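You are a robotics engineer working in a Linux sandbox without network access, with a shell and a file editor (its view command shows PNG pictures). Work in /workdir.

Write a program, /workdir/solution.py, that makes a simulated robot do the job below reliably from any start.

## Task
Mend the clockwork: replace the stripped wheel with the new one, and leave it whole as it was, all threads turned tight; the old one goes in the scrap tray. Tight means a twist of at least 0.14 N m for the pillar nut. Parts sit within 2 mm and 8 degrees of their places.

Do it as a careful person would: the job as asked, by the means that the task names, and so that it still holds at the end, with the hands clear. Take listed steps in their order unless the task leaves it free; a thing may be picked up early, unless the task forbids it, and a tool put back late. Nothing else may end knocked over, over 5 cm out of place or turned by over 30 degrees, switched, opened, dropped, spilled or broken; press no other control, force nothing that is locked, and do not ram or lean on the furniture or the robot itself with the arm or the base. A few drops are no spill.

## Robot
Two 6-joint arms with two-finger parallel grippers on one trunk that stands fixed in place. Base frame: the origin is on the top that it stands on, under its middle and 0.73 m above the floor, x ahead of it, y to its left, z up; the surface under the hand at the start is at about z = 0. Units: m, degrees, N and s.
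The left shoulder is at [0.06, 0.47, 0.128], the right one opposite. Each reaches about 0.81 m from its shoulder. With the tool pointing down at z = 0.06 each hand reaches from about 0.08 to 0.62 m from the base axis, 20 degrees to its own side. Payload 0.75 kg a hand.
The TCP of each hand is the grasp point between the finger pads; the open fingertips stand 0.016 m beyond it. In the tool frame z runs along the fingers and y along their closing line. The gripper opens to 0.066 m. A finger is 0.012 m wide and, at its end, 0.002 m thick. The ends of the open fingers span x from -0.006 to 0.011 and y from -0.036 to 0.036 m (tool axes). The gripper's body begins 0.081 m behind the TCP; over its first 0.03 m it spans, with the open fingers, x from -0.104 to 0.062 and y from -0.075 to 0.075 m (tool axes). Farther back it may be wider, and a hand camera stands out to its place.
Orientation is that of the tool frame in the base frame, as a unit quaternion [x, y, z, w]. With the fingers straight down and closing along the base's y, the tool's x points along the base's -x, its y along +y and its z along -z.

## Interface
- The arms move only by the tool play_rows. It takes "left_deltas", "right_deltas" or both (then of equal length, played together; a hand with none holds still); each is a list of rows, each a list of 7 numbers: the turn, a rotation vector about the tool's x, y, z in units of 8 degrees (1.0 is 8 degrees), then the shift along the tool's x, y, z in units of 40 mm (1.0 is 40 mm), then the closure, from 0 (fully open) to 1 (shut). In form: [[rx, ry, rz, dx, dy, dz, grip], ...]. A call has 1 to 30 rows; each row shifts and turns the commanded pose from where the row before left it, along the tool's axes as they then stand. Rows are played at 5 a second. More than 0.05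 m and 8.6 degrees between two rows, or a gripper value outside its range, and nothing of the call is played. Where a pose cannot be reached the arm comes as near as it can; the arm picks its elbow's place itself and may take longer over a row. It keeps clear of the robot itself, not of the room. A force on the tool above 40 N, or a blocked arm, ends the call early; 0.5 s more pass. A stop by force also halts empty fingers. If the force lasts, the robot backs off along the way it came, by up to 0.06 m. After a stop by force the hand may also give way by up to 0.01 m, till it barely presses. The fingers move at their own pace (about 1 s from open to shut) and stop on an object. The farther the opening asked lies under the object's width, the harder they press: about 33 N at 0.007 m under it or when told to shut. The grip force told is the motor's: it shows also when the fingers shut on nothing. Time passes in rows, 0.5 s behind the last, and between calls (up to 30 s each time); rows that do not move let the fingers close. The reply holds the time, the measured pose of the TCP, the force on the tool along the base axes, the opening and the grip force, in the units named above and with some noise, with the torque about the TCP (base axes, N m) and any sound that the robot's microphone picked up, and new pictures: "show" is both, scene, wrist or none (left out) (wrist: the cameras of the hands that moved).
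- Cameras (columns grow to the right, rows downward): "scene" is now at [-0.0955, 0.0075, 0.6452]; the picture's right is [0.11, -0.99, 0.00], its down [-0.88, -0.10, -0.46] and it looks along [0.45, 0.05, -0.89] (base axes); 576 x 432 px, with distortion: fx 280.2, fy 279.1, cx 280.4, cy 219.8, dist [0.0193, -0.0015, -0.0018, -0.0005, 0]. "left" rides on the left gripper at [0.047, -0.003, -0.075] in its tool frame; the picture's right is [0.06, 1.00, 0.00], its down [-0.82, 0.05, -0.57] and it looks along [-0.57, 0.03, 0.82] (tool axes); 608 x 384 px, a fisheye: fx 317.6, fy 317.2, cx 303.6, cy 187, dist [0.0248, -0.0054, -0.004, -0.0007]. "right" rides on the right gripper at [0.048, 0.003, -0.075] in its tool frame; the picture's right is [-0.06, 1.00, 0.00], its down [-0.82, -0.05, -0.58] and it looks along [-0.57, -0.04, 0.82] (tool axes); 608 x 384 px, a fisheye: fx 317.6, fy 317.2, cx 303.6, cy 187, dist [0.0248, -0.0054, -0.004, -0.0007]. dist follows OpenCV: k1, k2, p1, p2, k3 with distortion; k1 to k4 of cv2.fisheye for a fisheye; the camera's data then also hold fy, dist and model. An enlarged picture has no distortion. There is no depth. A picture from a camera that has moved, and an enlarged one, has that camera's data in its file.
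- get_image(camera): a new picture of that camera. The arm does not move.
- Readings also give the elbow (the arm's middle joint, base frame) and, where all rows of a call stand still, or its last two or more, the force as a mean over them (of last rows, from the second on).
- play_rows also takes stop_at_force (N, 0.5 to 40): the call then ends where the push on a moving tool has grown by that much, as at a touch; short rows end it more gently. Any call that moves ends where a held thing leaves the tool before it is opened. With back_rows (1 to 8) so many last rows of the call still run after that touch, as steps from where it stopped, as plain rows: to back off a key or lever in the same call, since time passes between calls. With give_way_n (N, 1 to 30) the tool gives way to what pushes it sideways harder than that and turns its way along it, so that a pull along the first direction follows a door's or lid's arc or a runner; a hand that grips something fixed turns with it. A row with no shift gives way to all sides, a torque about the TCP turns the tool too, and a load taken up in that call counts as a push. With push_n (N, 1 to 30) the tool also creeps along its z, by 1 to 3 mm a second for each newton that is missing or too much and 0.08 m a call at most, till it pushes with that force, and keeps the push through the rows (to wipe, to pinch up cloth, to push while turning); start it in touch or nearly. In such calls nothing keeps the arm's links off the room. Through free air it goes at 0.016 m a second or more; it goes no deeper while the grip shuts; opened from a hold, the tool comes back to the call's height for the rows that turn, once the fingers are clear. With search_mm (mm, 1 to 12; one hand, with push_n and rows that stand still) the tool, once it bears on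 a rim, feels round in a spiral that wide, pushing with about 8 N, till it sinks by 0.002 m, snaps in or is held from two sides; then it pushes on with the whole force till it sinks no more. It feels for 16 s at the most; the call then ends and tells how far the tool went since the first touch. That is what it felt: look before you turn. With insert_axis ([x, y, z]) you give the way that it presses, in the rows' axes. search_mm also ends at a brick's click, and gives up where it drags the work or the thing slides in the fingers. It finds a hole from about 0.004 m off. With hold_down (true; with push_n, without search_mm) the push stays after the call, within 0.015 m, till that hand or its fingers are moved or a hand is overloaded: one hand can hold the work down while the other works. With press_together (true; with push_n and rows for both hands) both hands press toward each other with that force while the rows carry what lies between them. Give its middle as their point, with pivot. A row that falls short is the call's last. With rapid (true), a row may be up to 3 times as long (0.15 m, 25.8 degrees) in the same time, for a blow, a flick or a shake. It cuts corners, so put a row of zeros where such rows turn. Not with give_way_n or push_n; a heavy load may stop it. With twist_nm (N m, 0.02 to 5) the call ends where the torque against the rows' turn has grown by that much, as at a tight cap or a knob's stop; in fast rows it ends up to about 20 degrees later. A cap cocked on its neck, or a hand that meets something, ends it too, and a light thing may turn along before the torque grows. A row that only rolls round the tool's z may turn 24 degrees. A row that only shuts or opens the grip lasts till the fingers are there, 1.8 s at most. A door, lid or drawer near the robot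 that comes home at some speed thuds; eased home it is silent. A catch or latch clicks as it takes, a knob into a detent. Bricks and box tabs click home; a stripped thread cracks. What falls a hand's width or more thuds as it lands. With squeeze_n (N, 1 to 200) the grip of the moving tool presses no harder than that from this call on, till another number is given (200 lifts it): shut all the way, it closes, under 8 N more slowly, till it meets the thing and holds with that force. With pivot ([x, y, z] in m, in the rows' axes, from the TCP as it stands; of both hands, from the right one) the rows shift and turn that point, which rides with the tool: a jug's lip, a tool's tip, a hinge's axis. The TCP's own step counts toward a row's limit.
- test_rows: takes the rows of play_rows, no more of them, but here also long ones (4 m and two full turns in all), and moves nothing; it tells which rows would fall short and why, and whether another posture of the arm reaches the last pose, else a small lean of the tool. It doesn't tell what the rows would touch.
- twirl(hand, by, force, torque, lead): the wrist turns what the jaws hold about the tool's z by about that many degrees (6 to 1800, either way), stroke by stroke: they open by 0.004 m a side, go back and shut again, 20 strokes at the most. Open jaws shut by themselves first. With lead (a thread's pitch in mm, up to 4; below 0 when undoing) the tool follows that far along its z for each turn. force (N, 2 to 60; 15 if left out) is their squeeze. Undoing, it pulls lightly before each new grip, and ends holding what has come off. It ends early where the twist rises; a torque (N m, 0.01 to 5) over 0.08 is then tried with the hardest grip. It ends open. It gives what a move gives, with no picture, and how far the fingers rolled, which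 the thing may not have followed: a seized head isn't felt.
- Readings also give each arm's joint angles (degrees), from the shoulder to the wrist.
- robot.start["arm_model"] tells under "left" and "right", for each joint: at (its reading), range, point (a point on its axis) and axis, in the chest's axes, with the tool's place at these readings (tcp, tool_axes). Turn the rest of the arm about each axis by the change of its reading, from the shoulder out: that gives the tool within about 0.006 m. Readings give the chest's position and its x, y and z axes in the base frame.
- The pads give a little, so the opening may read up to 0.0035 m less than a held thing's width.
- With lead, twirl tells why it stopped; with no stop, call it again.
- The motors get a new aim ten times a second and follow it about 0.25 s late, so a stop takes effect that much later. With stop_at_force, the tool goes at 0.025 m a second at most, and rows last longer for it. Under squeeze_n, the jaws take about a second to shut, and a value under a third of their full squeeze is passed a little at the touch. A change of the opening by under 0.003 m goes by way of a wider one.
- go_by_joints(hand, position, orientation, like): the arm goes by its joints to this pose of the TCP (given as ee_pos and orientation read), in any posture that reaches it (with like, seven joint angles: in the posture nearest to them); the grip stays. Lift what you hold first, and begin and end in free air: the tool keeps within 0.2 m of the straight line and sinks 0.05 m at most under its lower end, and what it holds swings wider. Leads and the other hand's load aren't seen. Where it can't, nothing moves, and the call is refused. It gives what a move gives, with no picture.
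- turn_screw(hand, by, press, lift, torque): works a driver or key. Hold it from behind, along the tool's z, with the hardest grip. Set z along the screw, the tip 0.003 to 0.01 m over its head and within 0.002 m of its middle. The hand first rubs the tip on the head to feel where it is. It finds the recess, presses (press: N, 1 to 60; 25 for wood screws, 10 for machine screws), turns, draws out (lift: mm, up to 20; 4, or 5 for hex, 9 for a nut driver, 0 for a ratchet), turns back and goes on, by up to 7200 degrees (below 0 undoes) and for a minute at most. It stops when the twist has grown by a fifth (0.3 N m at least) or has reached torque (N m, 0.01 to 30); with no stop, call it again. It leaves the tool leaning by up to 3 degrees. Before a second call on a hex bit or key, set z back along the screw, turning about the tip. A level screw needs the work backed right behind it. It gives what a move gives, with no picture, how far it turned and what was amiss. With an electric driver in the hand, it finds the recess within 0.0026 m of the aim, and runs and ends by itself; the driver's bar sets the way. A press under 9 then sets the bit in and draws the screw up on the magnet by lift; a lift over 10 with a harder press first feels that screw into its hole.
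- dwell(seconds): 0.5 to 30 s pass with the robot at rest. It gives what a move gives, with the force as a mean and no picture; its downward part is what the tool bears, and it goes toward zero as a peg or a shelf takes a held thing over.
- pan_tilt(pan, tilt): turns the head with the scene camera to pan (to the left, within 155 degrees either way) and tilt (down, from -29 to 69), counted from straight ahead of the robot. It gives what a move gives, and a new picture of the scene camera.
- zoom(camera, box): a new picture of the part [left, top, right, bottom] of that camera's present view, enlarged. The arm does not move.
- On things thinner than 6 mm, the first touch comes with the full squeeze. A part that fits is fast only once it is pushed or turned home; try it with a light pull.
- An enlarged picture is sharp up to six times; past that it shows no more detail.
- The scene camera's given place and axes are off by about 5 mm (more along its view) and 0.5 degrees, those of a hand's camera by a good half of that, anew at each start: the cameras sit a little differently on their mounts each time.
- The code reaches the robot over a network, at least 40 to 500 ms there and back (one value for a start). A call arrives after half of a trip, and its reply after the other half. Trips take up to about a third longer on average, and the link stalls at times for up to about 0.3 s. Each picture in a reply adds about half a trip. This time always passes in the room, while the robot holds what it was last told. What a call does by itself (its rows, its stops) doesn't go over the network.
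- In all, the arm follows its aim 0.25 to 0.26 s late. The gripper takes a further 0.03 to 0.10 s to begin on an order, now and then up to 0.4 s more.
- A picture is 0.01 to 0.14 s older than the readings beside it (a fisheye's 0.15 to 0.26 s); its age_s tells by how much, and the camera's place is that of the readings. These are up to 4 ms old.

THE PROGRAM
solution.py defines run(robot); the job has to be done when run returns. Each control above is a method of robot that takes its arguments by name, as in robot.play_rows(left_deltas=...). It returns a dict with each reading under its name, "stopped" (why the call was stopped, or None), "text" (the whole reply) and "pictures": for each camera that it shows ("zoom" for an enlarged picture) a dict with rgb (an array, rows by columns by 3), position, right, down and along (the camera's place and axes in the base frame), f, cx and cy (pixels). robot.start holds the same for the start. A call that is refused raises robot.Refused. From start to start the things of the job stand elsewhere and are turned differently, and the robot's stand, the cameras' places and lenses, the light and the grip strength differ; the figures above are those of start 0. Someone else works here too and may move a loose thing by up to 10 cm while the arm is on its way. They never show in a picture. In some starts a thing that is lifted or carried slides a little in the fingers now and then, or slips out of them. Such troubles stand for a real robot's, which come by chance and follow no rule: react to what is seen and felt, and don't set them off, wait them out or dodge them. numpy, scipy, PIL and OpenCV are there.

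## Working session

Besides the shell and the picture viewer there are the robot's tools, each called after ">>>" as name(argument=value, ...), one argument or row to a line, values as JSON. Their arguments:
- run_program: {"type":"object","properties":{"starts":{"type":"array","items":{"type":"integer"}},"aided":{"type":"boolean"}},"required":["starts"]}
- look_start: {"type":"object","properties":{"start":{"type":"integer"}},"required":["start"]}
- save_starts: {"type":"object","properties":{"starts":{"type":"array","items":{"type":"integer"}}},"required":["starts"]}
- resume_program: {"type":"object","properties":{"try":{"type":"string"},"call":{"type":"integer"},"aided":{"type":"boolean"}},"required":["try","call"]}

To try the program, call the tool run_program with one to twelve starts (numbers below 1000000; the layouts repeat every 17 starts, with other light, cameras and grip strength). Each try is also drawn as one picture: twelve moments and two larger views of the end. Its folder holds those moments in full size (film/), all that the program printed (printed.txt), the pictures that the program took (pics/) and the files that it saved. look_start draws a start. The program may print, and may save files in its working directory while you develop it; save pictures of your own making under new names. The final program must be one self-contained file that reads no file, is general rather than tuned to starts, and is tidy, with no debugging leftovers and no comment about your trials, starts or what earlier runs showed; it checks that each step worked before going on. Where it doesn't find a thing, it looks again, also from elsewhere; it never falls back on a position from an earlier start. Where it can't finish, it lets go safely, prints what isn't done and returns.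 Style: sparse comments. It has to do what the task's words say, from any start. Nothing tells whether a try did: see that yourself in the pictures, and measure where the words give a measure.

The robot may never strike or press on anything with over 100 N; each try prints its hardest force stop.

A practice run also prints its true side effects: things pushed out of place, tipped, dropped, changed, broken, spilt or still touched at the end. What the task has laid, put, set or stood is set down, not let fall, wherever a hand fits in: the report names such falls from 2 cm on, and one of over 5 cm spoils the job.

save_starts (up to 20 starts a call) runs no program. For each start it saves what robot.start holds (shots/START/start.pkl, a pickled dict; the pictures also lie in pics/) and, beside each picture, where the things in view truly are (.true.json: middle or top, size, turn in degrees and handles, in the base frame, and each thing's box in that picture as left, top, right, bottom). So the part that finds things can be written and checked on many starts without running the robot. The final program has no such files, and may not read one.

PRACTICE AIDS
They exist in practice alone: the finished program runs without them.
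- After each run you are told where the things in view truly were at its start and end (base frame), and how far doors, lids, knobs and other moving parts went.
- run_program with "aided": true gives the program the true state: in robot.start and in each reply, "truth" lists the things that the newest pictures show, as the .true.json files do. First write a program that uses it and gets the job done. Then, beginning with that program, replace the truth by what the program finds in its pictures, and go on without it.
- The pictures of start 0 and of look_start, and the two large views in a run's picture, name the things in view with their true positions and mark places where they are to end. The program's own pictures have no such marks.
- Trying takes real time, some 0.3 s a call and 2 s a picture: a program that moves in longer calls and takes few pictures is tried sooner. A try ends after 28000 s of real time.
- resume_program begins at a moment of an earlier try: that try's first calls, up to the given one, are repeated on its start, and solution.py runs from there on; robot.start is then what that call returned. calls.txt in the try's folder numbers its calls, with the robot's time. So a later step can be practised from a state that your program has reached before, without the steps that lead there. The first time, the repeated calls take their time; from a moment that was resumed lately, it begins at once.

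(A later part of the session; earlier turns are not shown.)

```bash
cd /workdir; cat src/f_job.py src/z_run.py
```

```text
# ---------------------------------------------------------------- the job

TRAVEL_HEIGHT = 88.0
PARKED = {"left": hand_down(130, 290, 320, -70), "right": hand_down(130, -290, 320, 70)}
POSSIBLE, LIKELY, SURE = 0.33, 0.45, 0.62  # how well a part's edges must match
SNUG, TIGHT_ENOUGH, TIGHT = 0.15, 0.18, 0.26  # N m


def cramp(clearance):
    return (np.maximum(0, 22 - np.array(clearance)) / 5) ** 2


class Job:
    def __init__(self, robot):
        self.robot = robot
        self.bench = Bench(robot)
        self.arms = self.right, self.left = Arm(robot, "right"), Arm(robot, "left")
        self.frame = frame = Thing("frame", FRAME, self.bench)
        self.block, self.tray = Thing("block", BLOCK, self.bench), Thing("scrap tray", TRAY, self.bench)
        self.fixtures = [self.frame, self.block, self.tray]
        self.nuts = [Nut("near nut", frame, PILLARS[0]), Nut("far nut", frame, PILLARS[1])]
        self.bridge = Bridge(frame)
        self.old = Arbor("stripped wheel", THIRD_WHEEL, frame, 0, 24, 90, (0, 37, 125))
        self.new = Arbor("new wheel", THIRD_WHEEL, frame, 0, 24, 90, (0, 37, 125))
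        self.fourth = Arbor("fourth wheel", FOURTH_WHEEL, frame, 1, 24, 120, (0, 48, 123))
        self.escape = Arbor("escape wheel", ESCAPE_WHEEL, frame, 2, 26, 72, (0, 60, 120))
        self.anchor = Arbor("anchor", ANCHOR, frame, 3, 27, 360, (0, 80, 90))
        self.new.on, self.new.lost, self.new.seated = self.bench, True, False
        self.stack = [self.new, self.fourth, self.escape, self.anchor, self.bridge, *self.nuts]
        self.parts = [self.old, *self.stack]
        self.anchor_checked = self.bridge_tried = False
        self.bad_spots = []

    def shapes_of(self, thing):
        return thing.shapes + [shape for part in self.parts if part.on is thing
                               for shape in placed(part.shapes, part.local)]

    def others(self, part):
        return [thing for thing in self.fixtures + self.parts if thing is not part and not thing.lost]

    def fixture_under(self, point):
        return next((thing for thing in self.fixtures if thing.is_under(point)), None)

    def hunt(self, part, picture, near, reach):
        known = [shape for thing in self.others(part) for shape in placed(thing.shapes, thing.pose)]
        for other in self.parts:
            if other is not part and other.on is self.bench and not other.lost and not other.astray:
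                picture.cover_shapes(other.shapes, inv(picture.camera) @ other.pose)
        if self.old.on is self.tray:
            picture.cover(carry(inv(picture.camera) @ self.tray.pose, self.tray.corners * (0.8, 0.8, 2)))
        fit = self.pick(part, picture, near, reach, known)
        trace("hunt", part.name, np.array(near), fit.score, carry(fit.pose, part.middle), tilt_of(fit.pose), heading(fit.pose[:3, 2]))
        return fit

    def pick(self, part, picture, near, reach, known):
        return max(picture.hunt(part, near, reach, known), key=lambda f: f.score)

    # Finding things with the head camera

    def find_oblong(self, thing):
        size = 2 * thing.shapes[0].outline[2] + 4
        places = [rough for rough in self.bench.oblongs(size, red=thing is self.tray)
                  if not any(other is not thing and other.is_under(rough[:3, 3]) for other in self.fixtures)]
        best, view = Fit(None), None
        for rough in places[:3] if thing.lost else [thing.pose, *places[:3]]:
            picture = self.bench.view(rough[:2, 3], 100, 135)
            poses = spun(rough, [half + a for half in (0, 180) for a in range(-9, 10, 3)])
            poses = [pose for pose in poses if thing.lost or pose[:3, 0] @ thing.pose[:3, 0] > 0]
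            fit = picture.locate(self.shapes_of(thing), poses, (8, 8, 8, 0.5, 0.5, 3), 24, 5)
            trace("oblong", thing.name, fit.score, fit.pose[:3, 3], heading(fit.pose[:3, 0]), tilt_of(fit.pose))
            if fit.score > best.score:
                best, view = fit, picture
            if best.score > 0.55:
                break
        if best.score < 0.36:
            return False
        if thing is self.frame and thing.lost:
            self.bench.level(view, best.pose)
        thing.put(self.bench, upright(best.pose))
        return True

    def fell_back(self, bridge):
        """Brass on brass is hard to find, so a bridge that fell over its pillars is sought there first."""
        if not bridge.lost or norm((carry(inv(self.frame.pose), bridge.at) - bridge.middle)[:2]) > 10:
            return False
        picture = self.bench.view(self.frame.pose[:2, 3], 100, 135)
        frame = picture.locate(FRAME, [self.frame.pose], (8, 8, 8, 0.5, 0.5, 3), 24, 5).pose
        fit = picture.locate(BRIDGE, [frame @ shift(z=z) @ bridge.home for z in (0, 3, 6)], (0.4, 0.4, 2, 2, 2, 0.6), 1)
        trace("fell back", fit.score)
        if fit.score > 0.41:
            bridge.put(self.frame, self.frame.pose @ inv(frame) @ fit.pose)
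            bridge.astray = False
        return not bridge.lost

    def find_part(self, part, least):
        if part is self.bridge and self.fell_back(part):
            return True
        bench = self.bench
        last = bench.seen_at(self.frame.pose[:3, 3] if part.local is None else part.at, 0)[:2]
        likely = (bench.changed & bench.top | bench.small_things() & (part is self.new)) & ~POLE_FOOT
        if part.local is not None:
            likely |= np.linalg.norm(GRID - last, axis=2) < part.radius
        best = Fit(np.eye(4))

        def worth(fit):
            at = carry(fit.pose, part.middle)
            return fit.score - 0.06 * sum(norm((hand[:3, 3] - at)[:2]) < 35 for hand in part.failed_grips)

        for patch in sorted(patches(distance_from(likely) < 7), key=lambda p: norm(GRID[p].mean(0) - last))[:12]:
            middle = np.r_[GRID[patch].mean(0), 0]
            height = 40 if self.frame.is_under(bench.seen_at(middle, 40)) else 12
            reach = np.linalg.norm(GRID[patch] - middle[:2], axis=1).max()
            fit = self.hunt(part, bench.view_of(patch), bench.seen_at(middle, height), reach)
            best = max(best, fit, key=worth)
            if worth(best) > SURE:
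                break
        if best.score < least:
            return False
        at = carry(best.pose, part.middle)
        if part.on in self.fixtures and norm(bench.seen_at(at, 0)[:2] - last) < 14:
            return True
        on_table, sight_line = not self.fixture_under(at), bench.seen_at(at, 100) - at
        part.put(bench, part.grounded(best.pose, sight_line) if on_table else best.pose)
        part.astray = best.score < LIKELY or tilt_of(part.pose) > 8 or not on_table or len(part.failed_grips) > 1
        if not part.astray:
            level = upright(part.pose @ shift(*part.middle), part.at[2]) @ shift(*-part.middle)
            part.put(bench, part.grounded(level, sight_line))
        return True

    def survey(self, things):
        """With the arms out of the way, chart the table and look for these things."""
        for arm in self.arms:
            self.park(arm)
        for pan, tilt, least in ((0, 66, LIKELY), (-30, 62, LIKELY), (30, 62, LIKELY), (0, 69, POSSIBLE)):
            self.bench.turn_head(pan, tilt)
            self.bench.chart()
            things = [thing for thing in things
                      if not (self.find_oblong(thing) if thing in self.fixtures
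                              else not self.frame.lost and self.find_part(thing, least))]
            if not things:
                return

    # Moving about

    def unfold(self):
        for arm in self.arms:
            x, y, z = arm.read[:3, 3]
            up = max(0, 330 - z) if arm.stretch(arm.read) < 420 else 0
            arm.glide(shift(-5, 0, up) @ arm.read, shift(min(-30, 235 - x), 0, up) @ arm.read)
        for arm in 2 * sorted(self.arms, key=lambda arm: -arm.stretch(arm.read)):
            if not self.is_parked(arm):
                arm.go_by_joints(PARKED[arm.side])
        for arm in self.arms:
            self.park(arm)
            for beside in (50, -50, 0):
                if arm.find_mount():
                    break
                arm.glide(PARKED[arm.side] @ shift(beside))
            else:
                raise Trouble(f"the {arm.side} camera does not show its fingers")

    def raised(self, arm, hand):
        lowest = carry(hand, PINCH)[2]
        if arm.part:
            lowest = min(lowest, carry(hand @ arm.part.local, arm.part.corners)[:, 2].min())
        return shift(z=max(0, TRAVEL_HEIGHT - lowest)) @ hand

    def route(self, arm, goal):
        """Up, across by the way that leaves enough room, and down."""
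        start, end = self.raised(arm, arm.pose), self.raised(arm, goal)
        enough = min(self.bench.clearance(start), self.bench.clearance(end), 20) - 3
        side = np.sign(arm.shoulder[1])
        vias = [shift(x - T[0, 3], y * side - T[1, 3]) @ T
                for x in (140, 190, 240) for y in (0, 100, 170, 240) for T in (start, end)]
        vias.sort(key=lambda T: norm((T - start)[:3, 3]) + norm((T - end)[:3, 3]))
        ways = [[end]] + [[via, end] for via in vias]
        way = max(ways, key=lambda way: min(enough, *map(self.bench.clearance, arm.path(start, way))))
        return [*map(arm.drawn_in, [start, *way]), goal]

    def travel(self, arm, goal):
        arm.glide(*self.route(arm, arm.drawn_in(goal)))

    def is_parked(self, arm):
        return norm((arm.pose - PARKED[arm.side])[:3, 3]) < 60

    def park(self, arm):
        try:
            if not self.is_parked(arm):
                self.travel(arm, PARKED[arm.side])
        except NoWay:
            arm.go_by_joints(PARKED[arm.side])
            if not self.is_parked(arm):
                raise

    def easiest(self, arm, hands, costs=0.0):
        """The number of the hand pose in reach that costs least and has most room."""
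        room = np.array([min(map(self.bench.clearance, (hand, hand @ shift(z=-45)))) for hand in hands])
        order = np.argsort(costs + cramp(room) + [arm.strain(hand) for hand in hands], kind="stable")
        for k in order[room[order] > 0][:100]:
            if arm.can_reach(*self.route(arm, hands[k])):
                trace("easiest", k, hands[k][:3, 3], arm.yaw_of(hands[k]), 180 - tilt_of(hands[k]), self.bench.clearance(hands[k]))
                return k
        raise NoWay(f"the {arm.side} hand cannot get there")

    # Looking with a hand camera

    def look(self, arm, view=HAND_VIEW):
        """A picture with the held part measured and then blanked out."""
        picture = arm.look(view)
        if arm.part:
            self.see_held(arm, picture)
            picture.cover_shapes(arm.part.shapes, inv(arm.mount) @ arm.part.local)
        return picture

    def see_held(self, arm, picture):
        part = arm.part
        if arm.is_empty:
            raise Trouble(f"the {part.name} has left the fingers")
        back = inv(arm.mount)
        fit = picture.fit(part.shapes, back @ part.local, (0.8, 0.3, 0.4, 0.3, 0.7, 3), 8, axes=back[:3, :3])
        fit.pose = arm.mount @ fit.pose
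        slid = [pose for tip in range(-12, 13, 4) for down in (0, 3, 6) for pose in
                spun(shift(*PINCH + down * Z) @ turn(Y, tip) @ shift(*-PINCH) @ part.local, part.twists)]
        other = picture.locate(part.shapes, slid, (2, 0.5, 1.5, 0.5, 2.5, 4), 4, 6, camera=arm.mount)
        trace("held", part.name, fit.score, step_between(part.local, fit.pose), other.score, step_between(part.local, other.pose), arm.gap)
        fit = other if other.score > 1.15 * fit.score + 0.02 else fit
        if fit.score > 0.25:
            part.local = fit.pose

    def fix(self, arm):
        """Correct the hand's pose from a picture of the frame."""
        picture = self.look(arm, HAND_VIEW if arm.fixed else WIDE_VIEW)
        shapes, T = self.shapes_of(self.frame), inv(picture.camera) @ self.frame.pose
        fit = picture.find(shapes, [T], (3, 0.5), 20, 2)
        if fit.score < 0.45 or not arm.fixed:
            poses = [T @ shift(z=z) @ turn(Z, a) for z in (-8, 0, 8) for a in range(-8, 9, 2)]
            rough = picture.find(shapes, poses, (10, 4), 90, 5, 3)
            fit = max(fit, picture.fit(shapes, rough.pose, (10, 4), 6), key=lambda f: f.score)
        pose = self.frame.pose @ inv(arm.mount @ fit.pose)
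        trace("fix", fit.score, step_between(arm.pose, pose))
        if fit.score < 0.33:
            raise Missing(self.frame)
        arm.correct(pose)
        picture.camera = arm.pose @ arm.mount
        return picture

    def see(self, thing, picture, poses, spread, reach):
        fit = picture.locate(thing.shapes, poses, spread, reach, 5)
        trace("see", thing.name, fit.score, step_between(thing.pose, fit.pose), fit.pose[:3, 3], tilt_of(fit.pose), heading(fit.pose[:3, 0]))
        if fit.score < (0.25 if thing.astray else 0.33):
            raise Missing(thing)
        thing.put(thing.on, fit.pose)

    def see_standing(self, part, picture):
        """Measure how an arbor leans and is turned in its hole."""
        leans = [np.eye(4)] + [turn((x, y, 0), 7) for x, y in ring(1, 6)]
        poses = [pose for lean in leans for pose in
                 spun(upright(part.pose, part.pose[2, 3]) @ lean, np.arange(0, part.period, 8) - part.period / 2)]
        self.see(part, picture, poses, (0.6, 0.6, 0.6, 5, 5, 6), 1.5)

    def see_bridge(self, picture):
        """Measure how the bridge lies on its pillars."""
        home = self.frame.pose @ self.bridge.home
        middle = shift(*np.mean(PILLARS, 0))
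        leans = [np.eye(4)] + [turn((x, y, 0), a) for x, y in ring(1, 8) for a in (4, 8)]
        poses = [home @ shift(z=z) @ middle @ lean @ inv(middle) for z in (0, 2.5, 5) for lean in leans]
        self.see(self.bridge, picture, poses, (0.3, 0.3, 1.5, 2, 2, 0.6), 1)

    def sight(self, arm, thing, first=False):
        """Bring the hand and the thing that it works at into one picture."""
        if thing is self.frame:
            return self.fix(arm)
        picture = self.look(arm, WIDE_VIEW if first else HAND_VIEW)
        covered = picture.covered.copy()
        for part in self.parts:
            if part.on is thing:
                picture.cover_shapes(part.shapes, inv(picture.camera) @ part.pose)
        if thing.astray:
            self.see(thing, picture, spun(thing.pose, range(-10, 11, 5)), (3, 3, 1.5, 2, 2, 2), 20 if first else 3)
        elif first:
            self.see(thing, picture, spun(thing.pose, (0, -3, 3)), (4, 4, 2, 0.6, 0.6, 2), 16)
        else:
            self.see(thing, picture, [thing.pose], (1.5, 1.5, 0.8, 0.3, 0.3, 0.6), 3)
        picture.covered = covered
        return picture

    def meet_frame(self, arm):
        lean = 0 if arm is self.right else 12
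        self.travel(arm, self.frame.pose @ turn(Z, arm.usual_yaw) @ hand_down(-45, 0, 135, 0, lean))
        self.fix(arm)

    def inspect(self, arm, part):
        """Look from above at how a stray part lies."""
        hands = [pinch_at(np.r_[part.at[:2], TRAVEL_HEIGHT + 4], arm.usual_yaw + yaw)
< truncated lines 297-502 >
...l = turn(Z, -heading(level[:3, 0])) @ level
        ways = [part.grounded(turn(Z, a) @ level) for a in (0, -60, 60, -110, 110, 180)]
        poses = [shift(*at - carry(T, part.middle)[:2]) @ T for at in spots[:400:3] for T in ways]
        costs = 0.0
        if tilt_of(level) > 15:  # it will not lie upright, so leave room for a leaning grip
            grips = [pinch_at(carry(T, part.middle) * (1, 1, 0), heading(-part.wrist_side(T)), 36) for T in poses]
            costs = cramp([self.bench.clearance(hand) for hand in grips]) + [arm.strain(hand) for hand in grips]
        pose = poses[self.easiest(arm, [pose @ inv(part.local) for pose in poses], costs)]
        self.travel(arm, pose @ inv(part.local) @ shift(z=-50))
        if not self.bench.is_bare(self.look(arm, WIDE_VIEW), carry(pose, part.middle)[:2], radius - 14):
            self.bad_spots.append((carry(pose, part.middle), 0))
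            raise Trouble("something lies on the spot")
        may_tip = abs(part.lean) > 12 or isinstance(part, Arbor)
        self.set_down(arm, pose, self.bench)
        if may_tip:
            part.lost = part.astray = True
            self.survey([part])
        else:
            self.sight(arm, part, first=True)

    def stand_in_block(self, arm):
        part = arm.part
        if self.block.lost:
            raise Missing(self.block)
        used = [p.local[:2, 3] for p in self.parts if p.on is self.block]
        holes = [carry(self.block.pose, (*at, BLOCK_TOP - HOLE_DEPTH)) for at in BLOCK_HOLES
                 if all(norm(at - other) > 10 for other in used)]
        holes.sort(key=lambda at: -at[1] + 200 * (norm((at - self.new.pose[:3, 3])[:2]) < 70))
        poses = [shift(*at) @ turn(Z, a) for a in (0, -25, 25, -50, 60, -100, 120, 180) for at in holes]
        seat = inv(self.block.pose) @ poses[self.easiest(arm, [pose @ inv(part.local) for pose in poses])]
        self.insert(arm, self.block, upright(seat, seat[2, 3]))
        arm.rise(25)
        self.see_standing(part, self.sight(arm, self.block))

    def scrap(self, arm):
        part = arm.part
        if self.tray.lost:
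            raise Missing(self.tray)
        ways = [part.grounded(hand_down(0, 0, 0, yaw, lean) @ part.local)
                for lean in (0, -12, 12) for yaw in (-90, -60, -30, 0, -130)]
        poses = [shift(*self.tray.pose[:2, 3] - carry(T, part.middle)[:2], TRAY_FLOOR) @ T for T in ways]
        place = inv(self.tray.pose) @ poses[self.easiest(arm, [pose @ inv(part.local) for pose in poses])]
        self.travel(arm, shift(z=70) @ self.tray.pose @ place @ inv(part.local))
        self.sight(arm, self.tray, first=True)
        self.set_down(arm, self.tray.pose @ place, self.tray)
        pose = part.pose
        self.survey([self.tray])
        if not (self.tray.is_under(carry(pose, part.middle)) and self.bench.is_filled(self.tray.pose)):
            part.put(self.bench, pose)
            part.lost = True
            raise Missing(part)

    # Nuts

    def on_nut(self, nut, yaw, up=0.0):
        return pinch_at(carry(nut.pose, nut.hold) + up * Z, yaw)

    def stroke_ends(self, arm, nut):
        """How far the hand can turn either way over a nut."""
        ends = []
        for step in (-4, 4):
            yaw = 90
            while (abs(yaw + step - arm.bearing(nut.pose)) < 165
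                   and self.bench.clearance(self.on_nut(nut, yaw + step)) > 10):
                yaw += step
            while abs(yaw - 90) > 20 and not arm.can_reach(self.on_nut(nut, yaw)):
                yaw -= 4 * step
            ends.append(yaw)
        trace("stroke ends", ends)
        return ends

    def swing_back(self, arm, nut, yaw):
        """Turn the open fingers about a nut, above the pivots that stand out of the bridge."""
        arm.open_to(44)
        if carry(arm.pose, PINCH)[2] < THREAD_TOP + 1:
            arm.rise(5)
        back = arm.yaw_of(arm.pose) - yaw
        arm.play([arm.aim @ turn(Z, back * k / 3) for k in (1, 2, 3)], rapid=True)
        arm.settle(self.on_nut(nut, yaw), side=1.3)

    def regrip(self, arm, nut, yaw, squeeze=200):
        self.swing_back(arm, nut, yaw)
        self.close_on(arm, nut, squeeze)

    def roll(self, arm, nut, start, end):
        """Turn the hand about a nut. Tells the clockwise torque that the wrist is left with."""
        yaws = np.linspace(start, end, int(np.ceil(abs(end - start) / 23)) + 1)[1:]
        arm.play([arm.aim_for(self.on_nut(nut, yaw, 0.5 if end > start else -1)) for yaw in yaws], rapid=True)
        return arm.twist

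    def wind(self, arm, nut, start, end):
        twist = self.roll(arm, nut, start, end)
        height = np.clip(nut.local[2, 3] + (end - start) / 360 * PITCH, BRIDGE_TOP, THREAD_TOP)
        nut.local = shift(*nut.home[:2, 3], height)
        trace("wound", end - start, arm.gap, twist, arm.push, carry(arm.pose, PINCH)[2], [(t["yaw"], t["foot_top_z"][0]) for t in _REC[0].truth or [] if "nut" in t["name"]])
        return twist

    def unscrew(self, nut):
        """Each new grip settles on the knurl, so the strokes are whole eighths of a turn."""
        arm = self.right
        self.reach_for(arm, nut)
        low, high = self.stroke_ends(arm, nut)
        nut.seated = False
        to_go, full = max(12, round(8 * (THREAD_TOP - nut.local[2, 3]) / PITCH) + 4), max(1, (high - low) // 45)
        while to_go:
            stroke = to_go % full or full
            self.regrip(arm, nut, low)
            height = arm.read[2, 3]
            self.wind(arm, nut, low, low + 45 * stroke)
            to_go, risen = to_go - stroke, arm.read[2, 3] - height
            if to_go < 10 and risen > 2.5:
                nut.local = shift(z=risen) @ nut.local
                break
        self.pick_up(arm, nut)
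        arm.rise(12)

    def tighten(self, arm, nut):
        """Turn the nut on in small steps with the hardest grip. Tells whether it took the twist."""
        self.swing_back(arm, nut, 132)
        friction = np.mean([self.roll(arm, nut, yaw + 1.5, yaw) for yaw in np.arange(129, 119, -1.5)])
        self.close_on(arm, nut)
        yaw, twists, held = 120, [0.0] * 5, 0.0
        while yaw > 55 and held < TIGHT:
            step = 0.8 if twists[-1] > 0.08 else 1.6
            twists.append(self.roll(arm, nut, yaw, yaw - step) - friction)
            yaw, held = yaw - step, max(held, np.mean(twists[-5:]))
        trace("tightened", friction, np.array(twists[-12:]), len(twists) - 4, held); tr("nut")
        arm.open_to(nut.opening)
        return held > TIGHT_ENOUGH

    def screw_on(self, nut):
        """Run a nut down with a light grip till the fingers slip on it, then tighten it."""
        arm = self.right
        low, high = self.stroke_ends(arm, nut)
        yaw, twists = low, []
        slack = 360 * (nut.local[2, 3] - BRIDGE_TOP) / PITCH - 110
        while slack > -1200:
            if yaw < low + 18:
                yaw = high
                self.regrip(arm, nut, yaw, squeeze=20)
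            step, gap = min(max(slack, 18), yaw - low), arm.gap
            twists.append(self.wind(arm, nut, yaw, yaw - step))
            yaw, slack = yaw - step, slack - step
            risen = -arm.miss(self.on_nut(nut, yaw))[2]
            if risen > 3.2 and nut.local[2, 3] + risen > THREAD_TOP + 2:
                nut.local = shift(z=risen) @ nut.local
                self.grasp(arm, nut)
                raise Trouble(f"the {nut.name} has not taken the thread")
            if arm.gap > gap + 0.3 or twists[-1] > np.median(twists) + SNUG:
                if self.tighten(arm, nut):
                    return True
                yaw, slack = low, slack - 65
        return False

    # The steps

    def take_off(self, part):
        if isinstance(part, Nut):
            self.unscrew(part)
        else:
            self.take(part)

    def put_away(self, part):
        arm = part.on
        try:
            if part is self.old:
                return self.scrap(arm)
            if isinstance(part, Arbor) and -51 < part.lean < 58:
                return self.stand_in_block(arm)
        except NoWay:
            pass
        self.lay_aside(arm)

    def put_back(self, part):
        arm, is_nut = self.right, isinstance(part, Nut)
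        if is_nut and part.on is self.frame:
            self.reach_for(arm, part)
        else:
            self.take(part)
            if part.on is not arm or not part.is_held_square:
                return  # it has to be put down and taken anew
            seat = shift(z=(THREAD_TOP - BRIDGE_TOP) * is_nut) @ part.home
            if part.period < 360:
                seat = seat @ turn(Z, 180 - heading(inv(part.local)[:3, 1]))
            self.easiest(arm, [self.frame.pose @ seat @ inv(part.local)])
            self.bridge_tried |= part is self.bridge
            self.insert(arm, self.frame, seat)
        tight = not is_nut or self.screw_on(part)
        arm.rise(28 if isinstance(part, Arbor) else 22)
        part.seated = tight and self.sits_home(arm, part)
        if not part.seated:
            if is_nut:
                part.local = part.home
                self.unscrew(part)
            raise Trouble(f"the {part.name} does not sit in its place")

    def sits_home(self, arm, part):
        arm.open_to(44)
        picture = self.fix(arm)
        if part is self.bridge:
            self.see_bridge(picture)
            trace("heights", carry(part.local, lifted(BUSHES + PILLARS, 0))[:, 2] - BRIDGE_LOW)
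            return carry(part.local, lifted(BUSHES + PILLARS, 0))[:, 2].max() < BRIDGE_LOW + 1.6
        if isinstance(part, Nut):
            poses = [self.frame.pose @ shift(z=z) @ part.home for z in (0, 2, 4)]
            self.see(part, picture, poses, (0.2, 0.2, 2, 0.5, 0.5, 1), 1)
        else:
            self.see_standing(part, picture)
        off = inv(part.home) @ part.local
        trace("off", off[:3, 3], tilt_of(off), heading(off[:3, 0]))
        return norm(off[:3, 3]) < 2.6 and tilt_of(off) < 2.2 and (part.period < 360 or abs(heading(off[:3, 0])) < 4.5)

    def check_train(self, bridge):
        """The bridge would not go on: see whether the arbors under it still stand upright."""
        self.park(self.left)
        self.bridge_tried = False
        for part in reversed(self.stack[:self.stack.index(bridge)]):
            self.travel(self.right, self.frame.pose @ part.home @ pinch_at(part.hold + 34 * Z))
            part.seated = False
            part.seated = self.sits_home(self.right, part)

    def check_anchor(self, anchor):
        """The anchor may rock while the bridge goes on, so look at it from the side."""
        arm, home = self.right, self.frame.pose @ anchor.home
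        self.travel(arm, home @ pinch_at((-22, 6, 52), 0, 20))
        arm.open_to(40)
        picture = self.fix(arm)
        picture.cover_shapes(BRIDGE, inv(picture.camera) @ self.bridge.pose)
        self.see(anchor, picture, spun(home, range(-15, 16, 3)), (0.2, 0.2, 0.2, 0.4, 0.4, 6), 0.5); tr("anchor")
        self.anchor_checked = anchor.seated = abs(heading(anchor.local[:3, 0])) < 6
        if not anchor.seated:
            raise Trouble("the anchor stands askew")

    def next_step(self):
        """What is to be done next, as things now stand."""
        for arm in self.arms:
            if arm.part:
                return self.put_away, arm.part
        top = next((part for part in reversed(self.parts) if part.on is self.frame), None)
        for part in reversed(self.parts):
            if part.lost:
                return (self.take_off, top) if top in (self.bridge, *self.nuts) else (self.take, part)
            if part.astray:
                buried = top and len(part.failed_grips) > 1 and self.frame.is_under(part.at)
                return (self.take_off, top) if buried else (self.take, part)
        to_fit = [part for part in self.stack if not part.seated]
        if not to_fit:
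            return None if self.anchor_checked else (self.check_anchor, self.anchor)
        for part in reversed(self.stack[self.stack.index(to_fit[0]) + 1:]):
            if part.on is self.frame:
                return self.take_off, part
        if to_fit[0] is self.bridge and self.bridge_tried:
            return self.take_off if self.bridge.on is self.frame else self.check_train, self.bridge
        return (self.put_back, to_fit[0]) if self.old.on is self.tray else (self.take_off, self.old)

    def recover(self, trouble):
        """Get the hands clear and look for whatever has gone astray."""
        for arm in self.arms:
            if not self.is_parked(arm):
                arm.relax()
            if arm.part and arm.is_empty:
                arm.part.put(self.bench, arm.part.pose)
                arm.part.lost, arm.part.astray, arm.part = True, True, None
            if not arm.part and arm.grip == 1 and arm.gap > 1:
                arm.open_to(arm.gap + 14)
        missed = trouble.thing if isinstance(trouble, Missing) and not trouble.thing.seated else None
        self.survey(self.fixtures + [part for part in self.parts if part.lost or part.astray or part is missed])

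    def work(self):
        trouble, patience = Missing(self.frame), 16
        for _ in range(90):
            try:
                if trouble:
                    self.recover(trouble)
                if self.frame.lost or self.new.lost and self.bridge.seated:
                    raise Missing(self.frame if self.frame.lost else self.new)
                trouble, step = None, self.next_step()
                if step is None:
                    return
                action, part = step
                trace_step(self, action, part)
                action(part)
            except Trouble as new_trouble:
                trouble, patience = new_trouble, patience - 1
                trace("TROUBLE", trouble); tr("wheel", "anchor", "train", "nut", "block", "tray")
                if not patience or sum(len(arm.bumps) for arm in self.arms) > 3:
                    raise

    def finish(self):
        """Let go safely, get the hands clear and tell what is left undone."""
        for arm in self.arms:
            for action in 3 * [lambda: arm.part and self.lay_aside(arm)] + [lambda: self.park(arm)]:
                try:
                    action()
                except (Trouble, self.robot.Refused) as trouble:
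                    print(f"While clearing away: {trouble}")
        undone = [f"the {part.name} is not fitted" for part in self.stack if not part.seated]
        if self.old.on is not self.tray:
            undone.append("the stripped wheel is not in the scrap tray")
        if not undone and not self.anchor_checked:
            undone.append("the anchor may stand askew")
        print("Not done: " + "; ".join(undone) if undone else "The clockwork is mended.")


def run(robot):
    job = Job(robot)
    try:
        job.unfold()
        job.work()
    except (Trouble, robot.Refused) as trouble:
        print(f"Giving up: {trouble}")
    job.finish()
```

```bash
cd /workdir; sed -n 292,506p src/f_job.py
```

```text
        self.fix(arm)

    def inspect(self, arm, part):
        """Look from above at how a stray part lies."""
        hands = [pinch_at(np.r_[part.at[:2], TRAVEL_HEIGHT + 4], arm.usual_yaw + yaw)
                 for yaw in np.roll([0, 70, -70, 130, -130], -len(part.failed_grips))]
        part.failed_grips.append(hands[0])  # until it has been seen there
        hand = hands[self.easiest(arm, hands)]
        arm.open_to(FULL_GAP)
        self.travel(arm, hand)
        fit = self.hunt(part, self.look(arm), part.at, 25)
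        if fit.score < POSSIBLE:
            raise Missing(part)
        part.failed_grips.pop()
        part.put(self.bench, fit.pose)

    # Taking and placing

    def close_on(self, arm, part, squeeze=200):
        arm.open_to(0, squeeze)
        trace("closed", part.name, arm.gap)
        if not 0.55 * part.width < arm.gap < part.width + 2.5:
            arm.open_to(max(part.opening, arm.gap + 6))
            raise Missing(part)

    def grasp(self, arm, part):
        self.close_on(arm, part)
        local = inv(arm.pose) @ part.pose
        square = swing(local[:3, 2], local[:3, 2] * (1, 0, 1)) @ local
        hold = part.hold_near(carry(inv(local), PINCH))
        square[:3, 3] += carry(local, hold) * (1, 0, 1) - carry(square, hold)
        arm.part, part.on, part.local = part, arm, square
        part.seated, part.astray, part.failed_grips = False, False, []

    def release(self, arm, on, pose):
        part = arm.part
        arm.relax()
        arm.open_to(part.opening)
        arm.part = None
        part.put(on, pose)

    def crowding(self, part, hand, relief):
        """How much the fingers would run into what lies round a part."""
        finger = np.concatenate([FINGER[0] + share * (FINGER[1] - FINGER[0]) for share in np.linspace(0, 0.9, 14)])
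        points = carry(hand, np.concatenate([(finger + Y * gap / 2) * (1, side, 1) for side in (1, -1)
                                             for gap in np.linspace(part.width, part.opening + 2, 4)]))
        return np.sqrt(np.clip(relief[cell_of(points)] - points[:, 2], 0, 4).sum())

    def grip_for(self, arm, part):
        """The hand pose for taking a part: square to it and toward the arm's usual yaw, if there is room."""
        grips = [(cost, hand) for cost, hand in part.grips() if tilt_of(hand) > 128]
        hands = [hand for _, hand in grips]
        costs = np.array([cost + (180 - tilt_of(hand)) / 10 + abs(wrap(arm.yaw_of(hand) - arm.usual_yaw)) / 60
                          for cost, hand in grips])
        if part.astray or part.failed_grips:
            relief = self.bench.relief(self.others(part), part)
            costs += [1.5 * self.crowding(part, hand, relief) for hand in hands]
            costs += [sum(5 * (norm(step_between(hand, failed)) < 22) for failed in part.failed_grips)
                      for hand in hands]
        return hands[self.easiest(arm, hands, costs)]

    def reach_for(self, arm, part):
        """Bring the open fingers round a part."""
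        if part.lost:
            raise Missing(part)
        self.park(self.left if arm is self.right else self.right)
        if not arm.fixed:
            self.meet_frame(arm)
        if part.astray:
            self.inspect(arm, part)
        landmark = part if part.on is self.bench else part.on
        back = 48 if isinstance(part, Arbor) else 36

        def followed(hand):
            return min((other for _, other in part.grips()), key=lambda other: norm(step_between(hand, other)))

        hand = self.grip_for(arm, part)
        part.failed_grips += [hand] * (landmark is part)
        arm.open_to(part.opening if part.astray else max(part.opening, 34))
        self.travel(arm, hand @ shift(z=-back))
        self.sight(arm, landmark, first=True)
        arm.settle(followed(hand) @ shift(z=22 - back), side=2, height=2)
        picture = self.sight(arm, landmark)
        hand = followed(hand)
        if isinstance(part, Arbor) and landmark is not part:
            self.see_standing(part, picture)
            hand = shift(*carry(part.pose, part.hold) - carry(hand, PINCH)) @ hand
        arm.open_to(part.opening)
        if part.astray or part is self.bridge and part.on is self.bench:
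            arm.settle(shift(z=6) @ hand, side=1.0, height=1.5, tilt=0.5)
            arm.lower(hand, beyond=3 if part is self.bridge else -1)
            arm.relax()
        else:
            arm.settle(hand, side=0.9)

    def comes_free(self, arm, under):
        """Raise the held part a little, and see whether the thing under it stays behind."""
        if arm.part is self.bridge:
            return self.slides_off(arm, self.bridge)
        height = (inv(under.pose) @ arm.pose)[2, 3]
        arm.rise(7)
        self.sight(arm, under)
        trace("free by", (inv(under.pose) @ arm.pose)[2, 3] - height)
        return (inv(under.pose) @ arm.pose)[2, 3] > height + 2

    def slides_off(self, arm, bridge):
        """A tilted bridge binds on its studs, so it is drawn up in short steps and levelled in each."""
        unseen, step = arm.read[2, 3] - arm.pose[2, 3], 7
        low = carry(bridge.pose, bridge.guides)[:, 2].min()
        for _ in range(14):
            goal, before = self.frame.pose @ shift(z=low + step) @ inv(bridge.local), arm.read[2, 3]
            move = step_between(arm.pose, goal)
            arm.nudge(np.linalg.solve(arm.jacobian, move), pace=2.5, free=False)
            step = np.clip(4.5 + move[2] - (arm.read[2, 3] - before), 5, 10)
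            self.fix(arm)
            low = carry(bridge.pose, bridge.guides)[:, 2].min()
            trace("slid", carry(bridge.pose, bridge.guides)[:, 2] - BRIDGE_LOW, step, bridge.lean, arm.read[2, 3] - arm.pose[2, 3] - unseen)
            if low > STUD_TOP + 1.5 or arm.read[2, 3] - arm.pose[2, 3] > unseen + 5 or abs(bridge.lean) > 40:
                break
        return low > STUD_TOP + 1.5

    def lift_out(self, arm, under):
        """Raise the held part from the thing that it is in. If it is stuck, let go of it there."""
        part = arm.part
        if isinstance(part, Arbor) and tilt_of(part.pose) > 3.5:
            trace("straighten", tilt_of(part.pose))
            straight = upright(part.pose, part.pose[2, 3] + 1) @ inv(part.local)
            arm.nudge(arm.plan(straight, part.local[:3, 3], 0.5, 0.5), free=False)
        place, seat = under.local, inv(under.pose) @ part.pose
        try:
            if self.comes_free(arm, under):
                return
        except Missing:
            pass
        under.local = place
        arm.lower(under.pose @ seat @ inv(part.local), beyond=6)
        self.release(arm, under, under.pose @ seat)
        raise Trouble(f"the {part.name} does not come free")

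    def pick_up(self, arm, part):
        under = part.on
        if under is self.bench:
            return self.grasp(arm, part)
        self.sight(arm, under)
        self.grasp(arm, part)
        self.lift_out(arm, under)

    def take(self, part):
        """Pick a part up, with the other hand if the usual one cannot get to it."""
        arm, other = self.arms[::-1] if part is self.old else self.arms
        try:
            self.reach_for(arm, part)
        except NoWay:
            arm = other
            self.reach_for(arm, part)
        self.pick_up(arm, part)
        arm.rise(14)
        arm.rise(min(18, (self.raised(arm, arm.pose) - arm.pose)[2, 3]))
        self.look(arm)

    def insert(self, arm, thing, seat):
        """Lower the held part into its seat on a thing, and let go of it."""
        part = arm.part

        def goal(above=0.0, beside=0.0):
            return shift(z=above) @ thing.pose @ seat @ inv(part.local) @ shift(beside)

        for beside in (0, 0, 0.8, -0.8, 0, 1.6, -1.6):
            self.travel(arm, goal(max(35, TRAVEL_HEIGHT - 8 - seat[2, 3]) if thing is self.frame else 55))
            self.sight(arm, thing, first=True)
            arm.settle(goal(part.entry + 9), carry(part.local, part.guides), side=1.5, height=1.5)
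            self.sight(arm, thing)
            guides = carry(part.local, part.guides)
            arm.settle(goal(part.entry + 3, beside), guides, side=0.6, height=0.6)
            left_over = arm.lower(goal(0, beside), guides.mean(0))
            trace("inserted", part.name, left_over); tr(part.name.split()[-1])
            if -2.5 < left_over < 1.8:
                return self.release(arm, thing, thing.pose @ seat)
            if part is self.bridge:
                self.lift_out(arm, thing)
            else:
                arm.rise(max(0, part.entry + 4 - left_over))
            if isinstance(part, Nut) and left_over < 0:
                part.local = part.local @ Nut.OVER
                raise Trouble(f"the {part.name} slides over the thread, so it is upside down")
        raise NoWay(f"the {part.name} does not go into its place")

    def set_down(self, arm, pose, on):
        part = arm.part
        goal = pose @ inv(part.local)
        arm.settle(shift(z=7) @ goal, side=3, height=1.5)
        if arm.lower(goal, beyond=1 if 15 < tilt_of(pose) < 165 else 8) > 9:
            raise Trouble(f"the {part.name} does not get down to the table")
        trace("set down", part.name, part.pose[:3, 3])
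        self.release(arm, on, part.pose)
        arm.rise(25)

    def lay_aside(self, arm):
        """Lay the held part on a bare spot of the table, as upright as the hand can turn it."""
        part = arm.part
        radius = 62 if part is self.bridge else 42
        taken = [(p.at, p.radius + 6) for p in self.parts if p.on is self.bench and not p.lost]
        spots = self.bench.free_spots(radius, taken + self.bad_spots)
        spots = spots[np.abs(np.linalg.norm(spots - arm.shoulder[:2], axis=1) - 370) < 150]
        best = carry(self.frame.pose, (40, 130 if part is self.old else -130, 0))[:2]
        spots = spots[np.argsort(np.linalg.norm(spots - best, axis=1))]
        most = 66 if part is self.bridge else 42
        lean = np.clip(part.lean, -32, most) if abs(part.lean) < 156 else wrap(part.lean, 180)
        level = hand_down(0, 0, 0, arm.usual_yaw, lean) @ part.local
        if part.period == 360 and tilt_of(level) < 15:
            level = turn(Z, -heading(level[:3, 0])) @ level
        ways = [part.grounded(turn(Z, a) @ level) for a in (0, -60, 60, -110, 110, 180)]
        poses = [shift(*at - carry(T, part.middle)[:2]) @ T for at in spots[:400:3] for T in ways]
        costs = 0.0
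        if tilt_of(level) > 15:  # it will not lie upright, so leave room for a leaning grip
```

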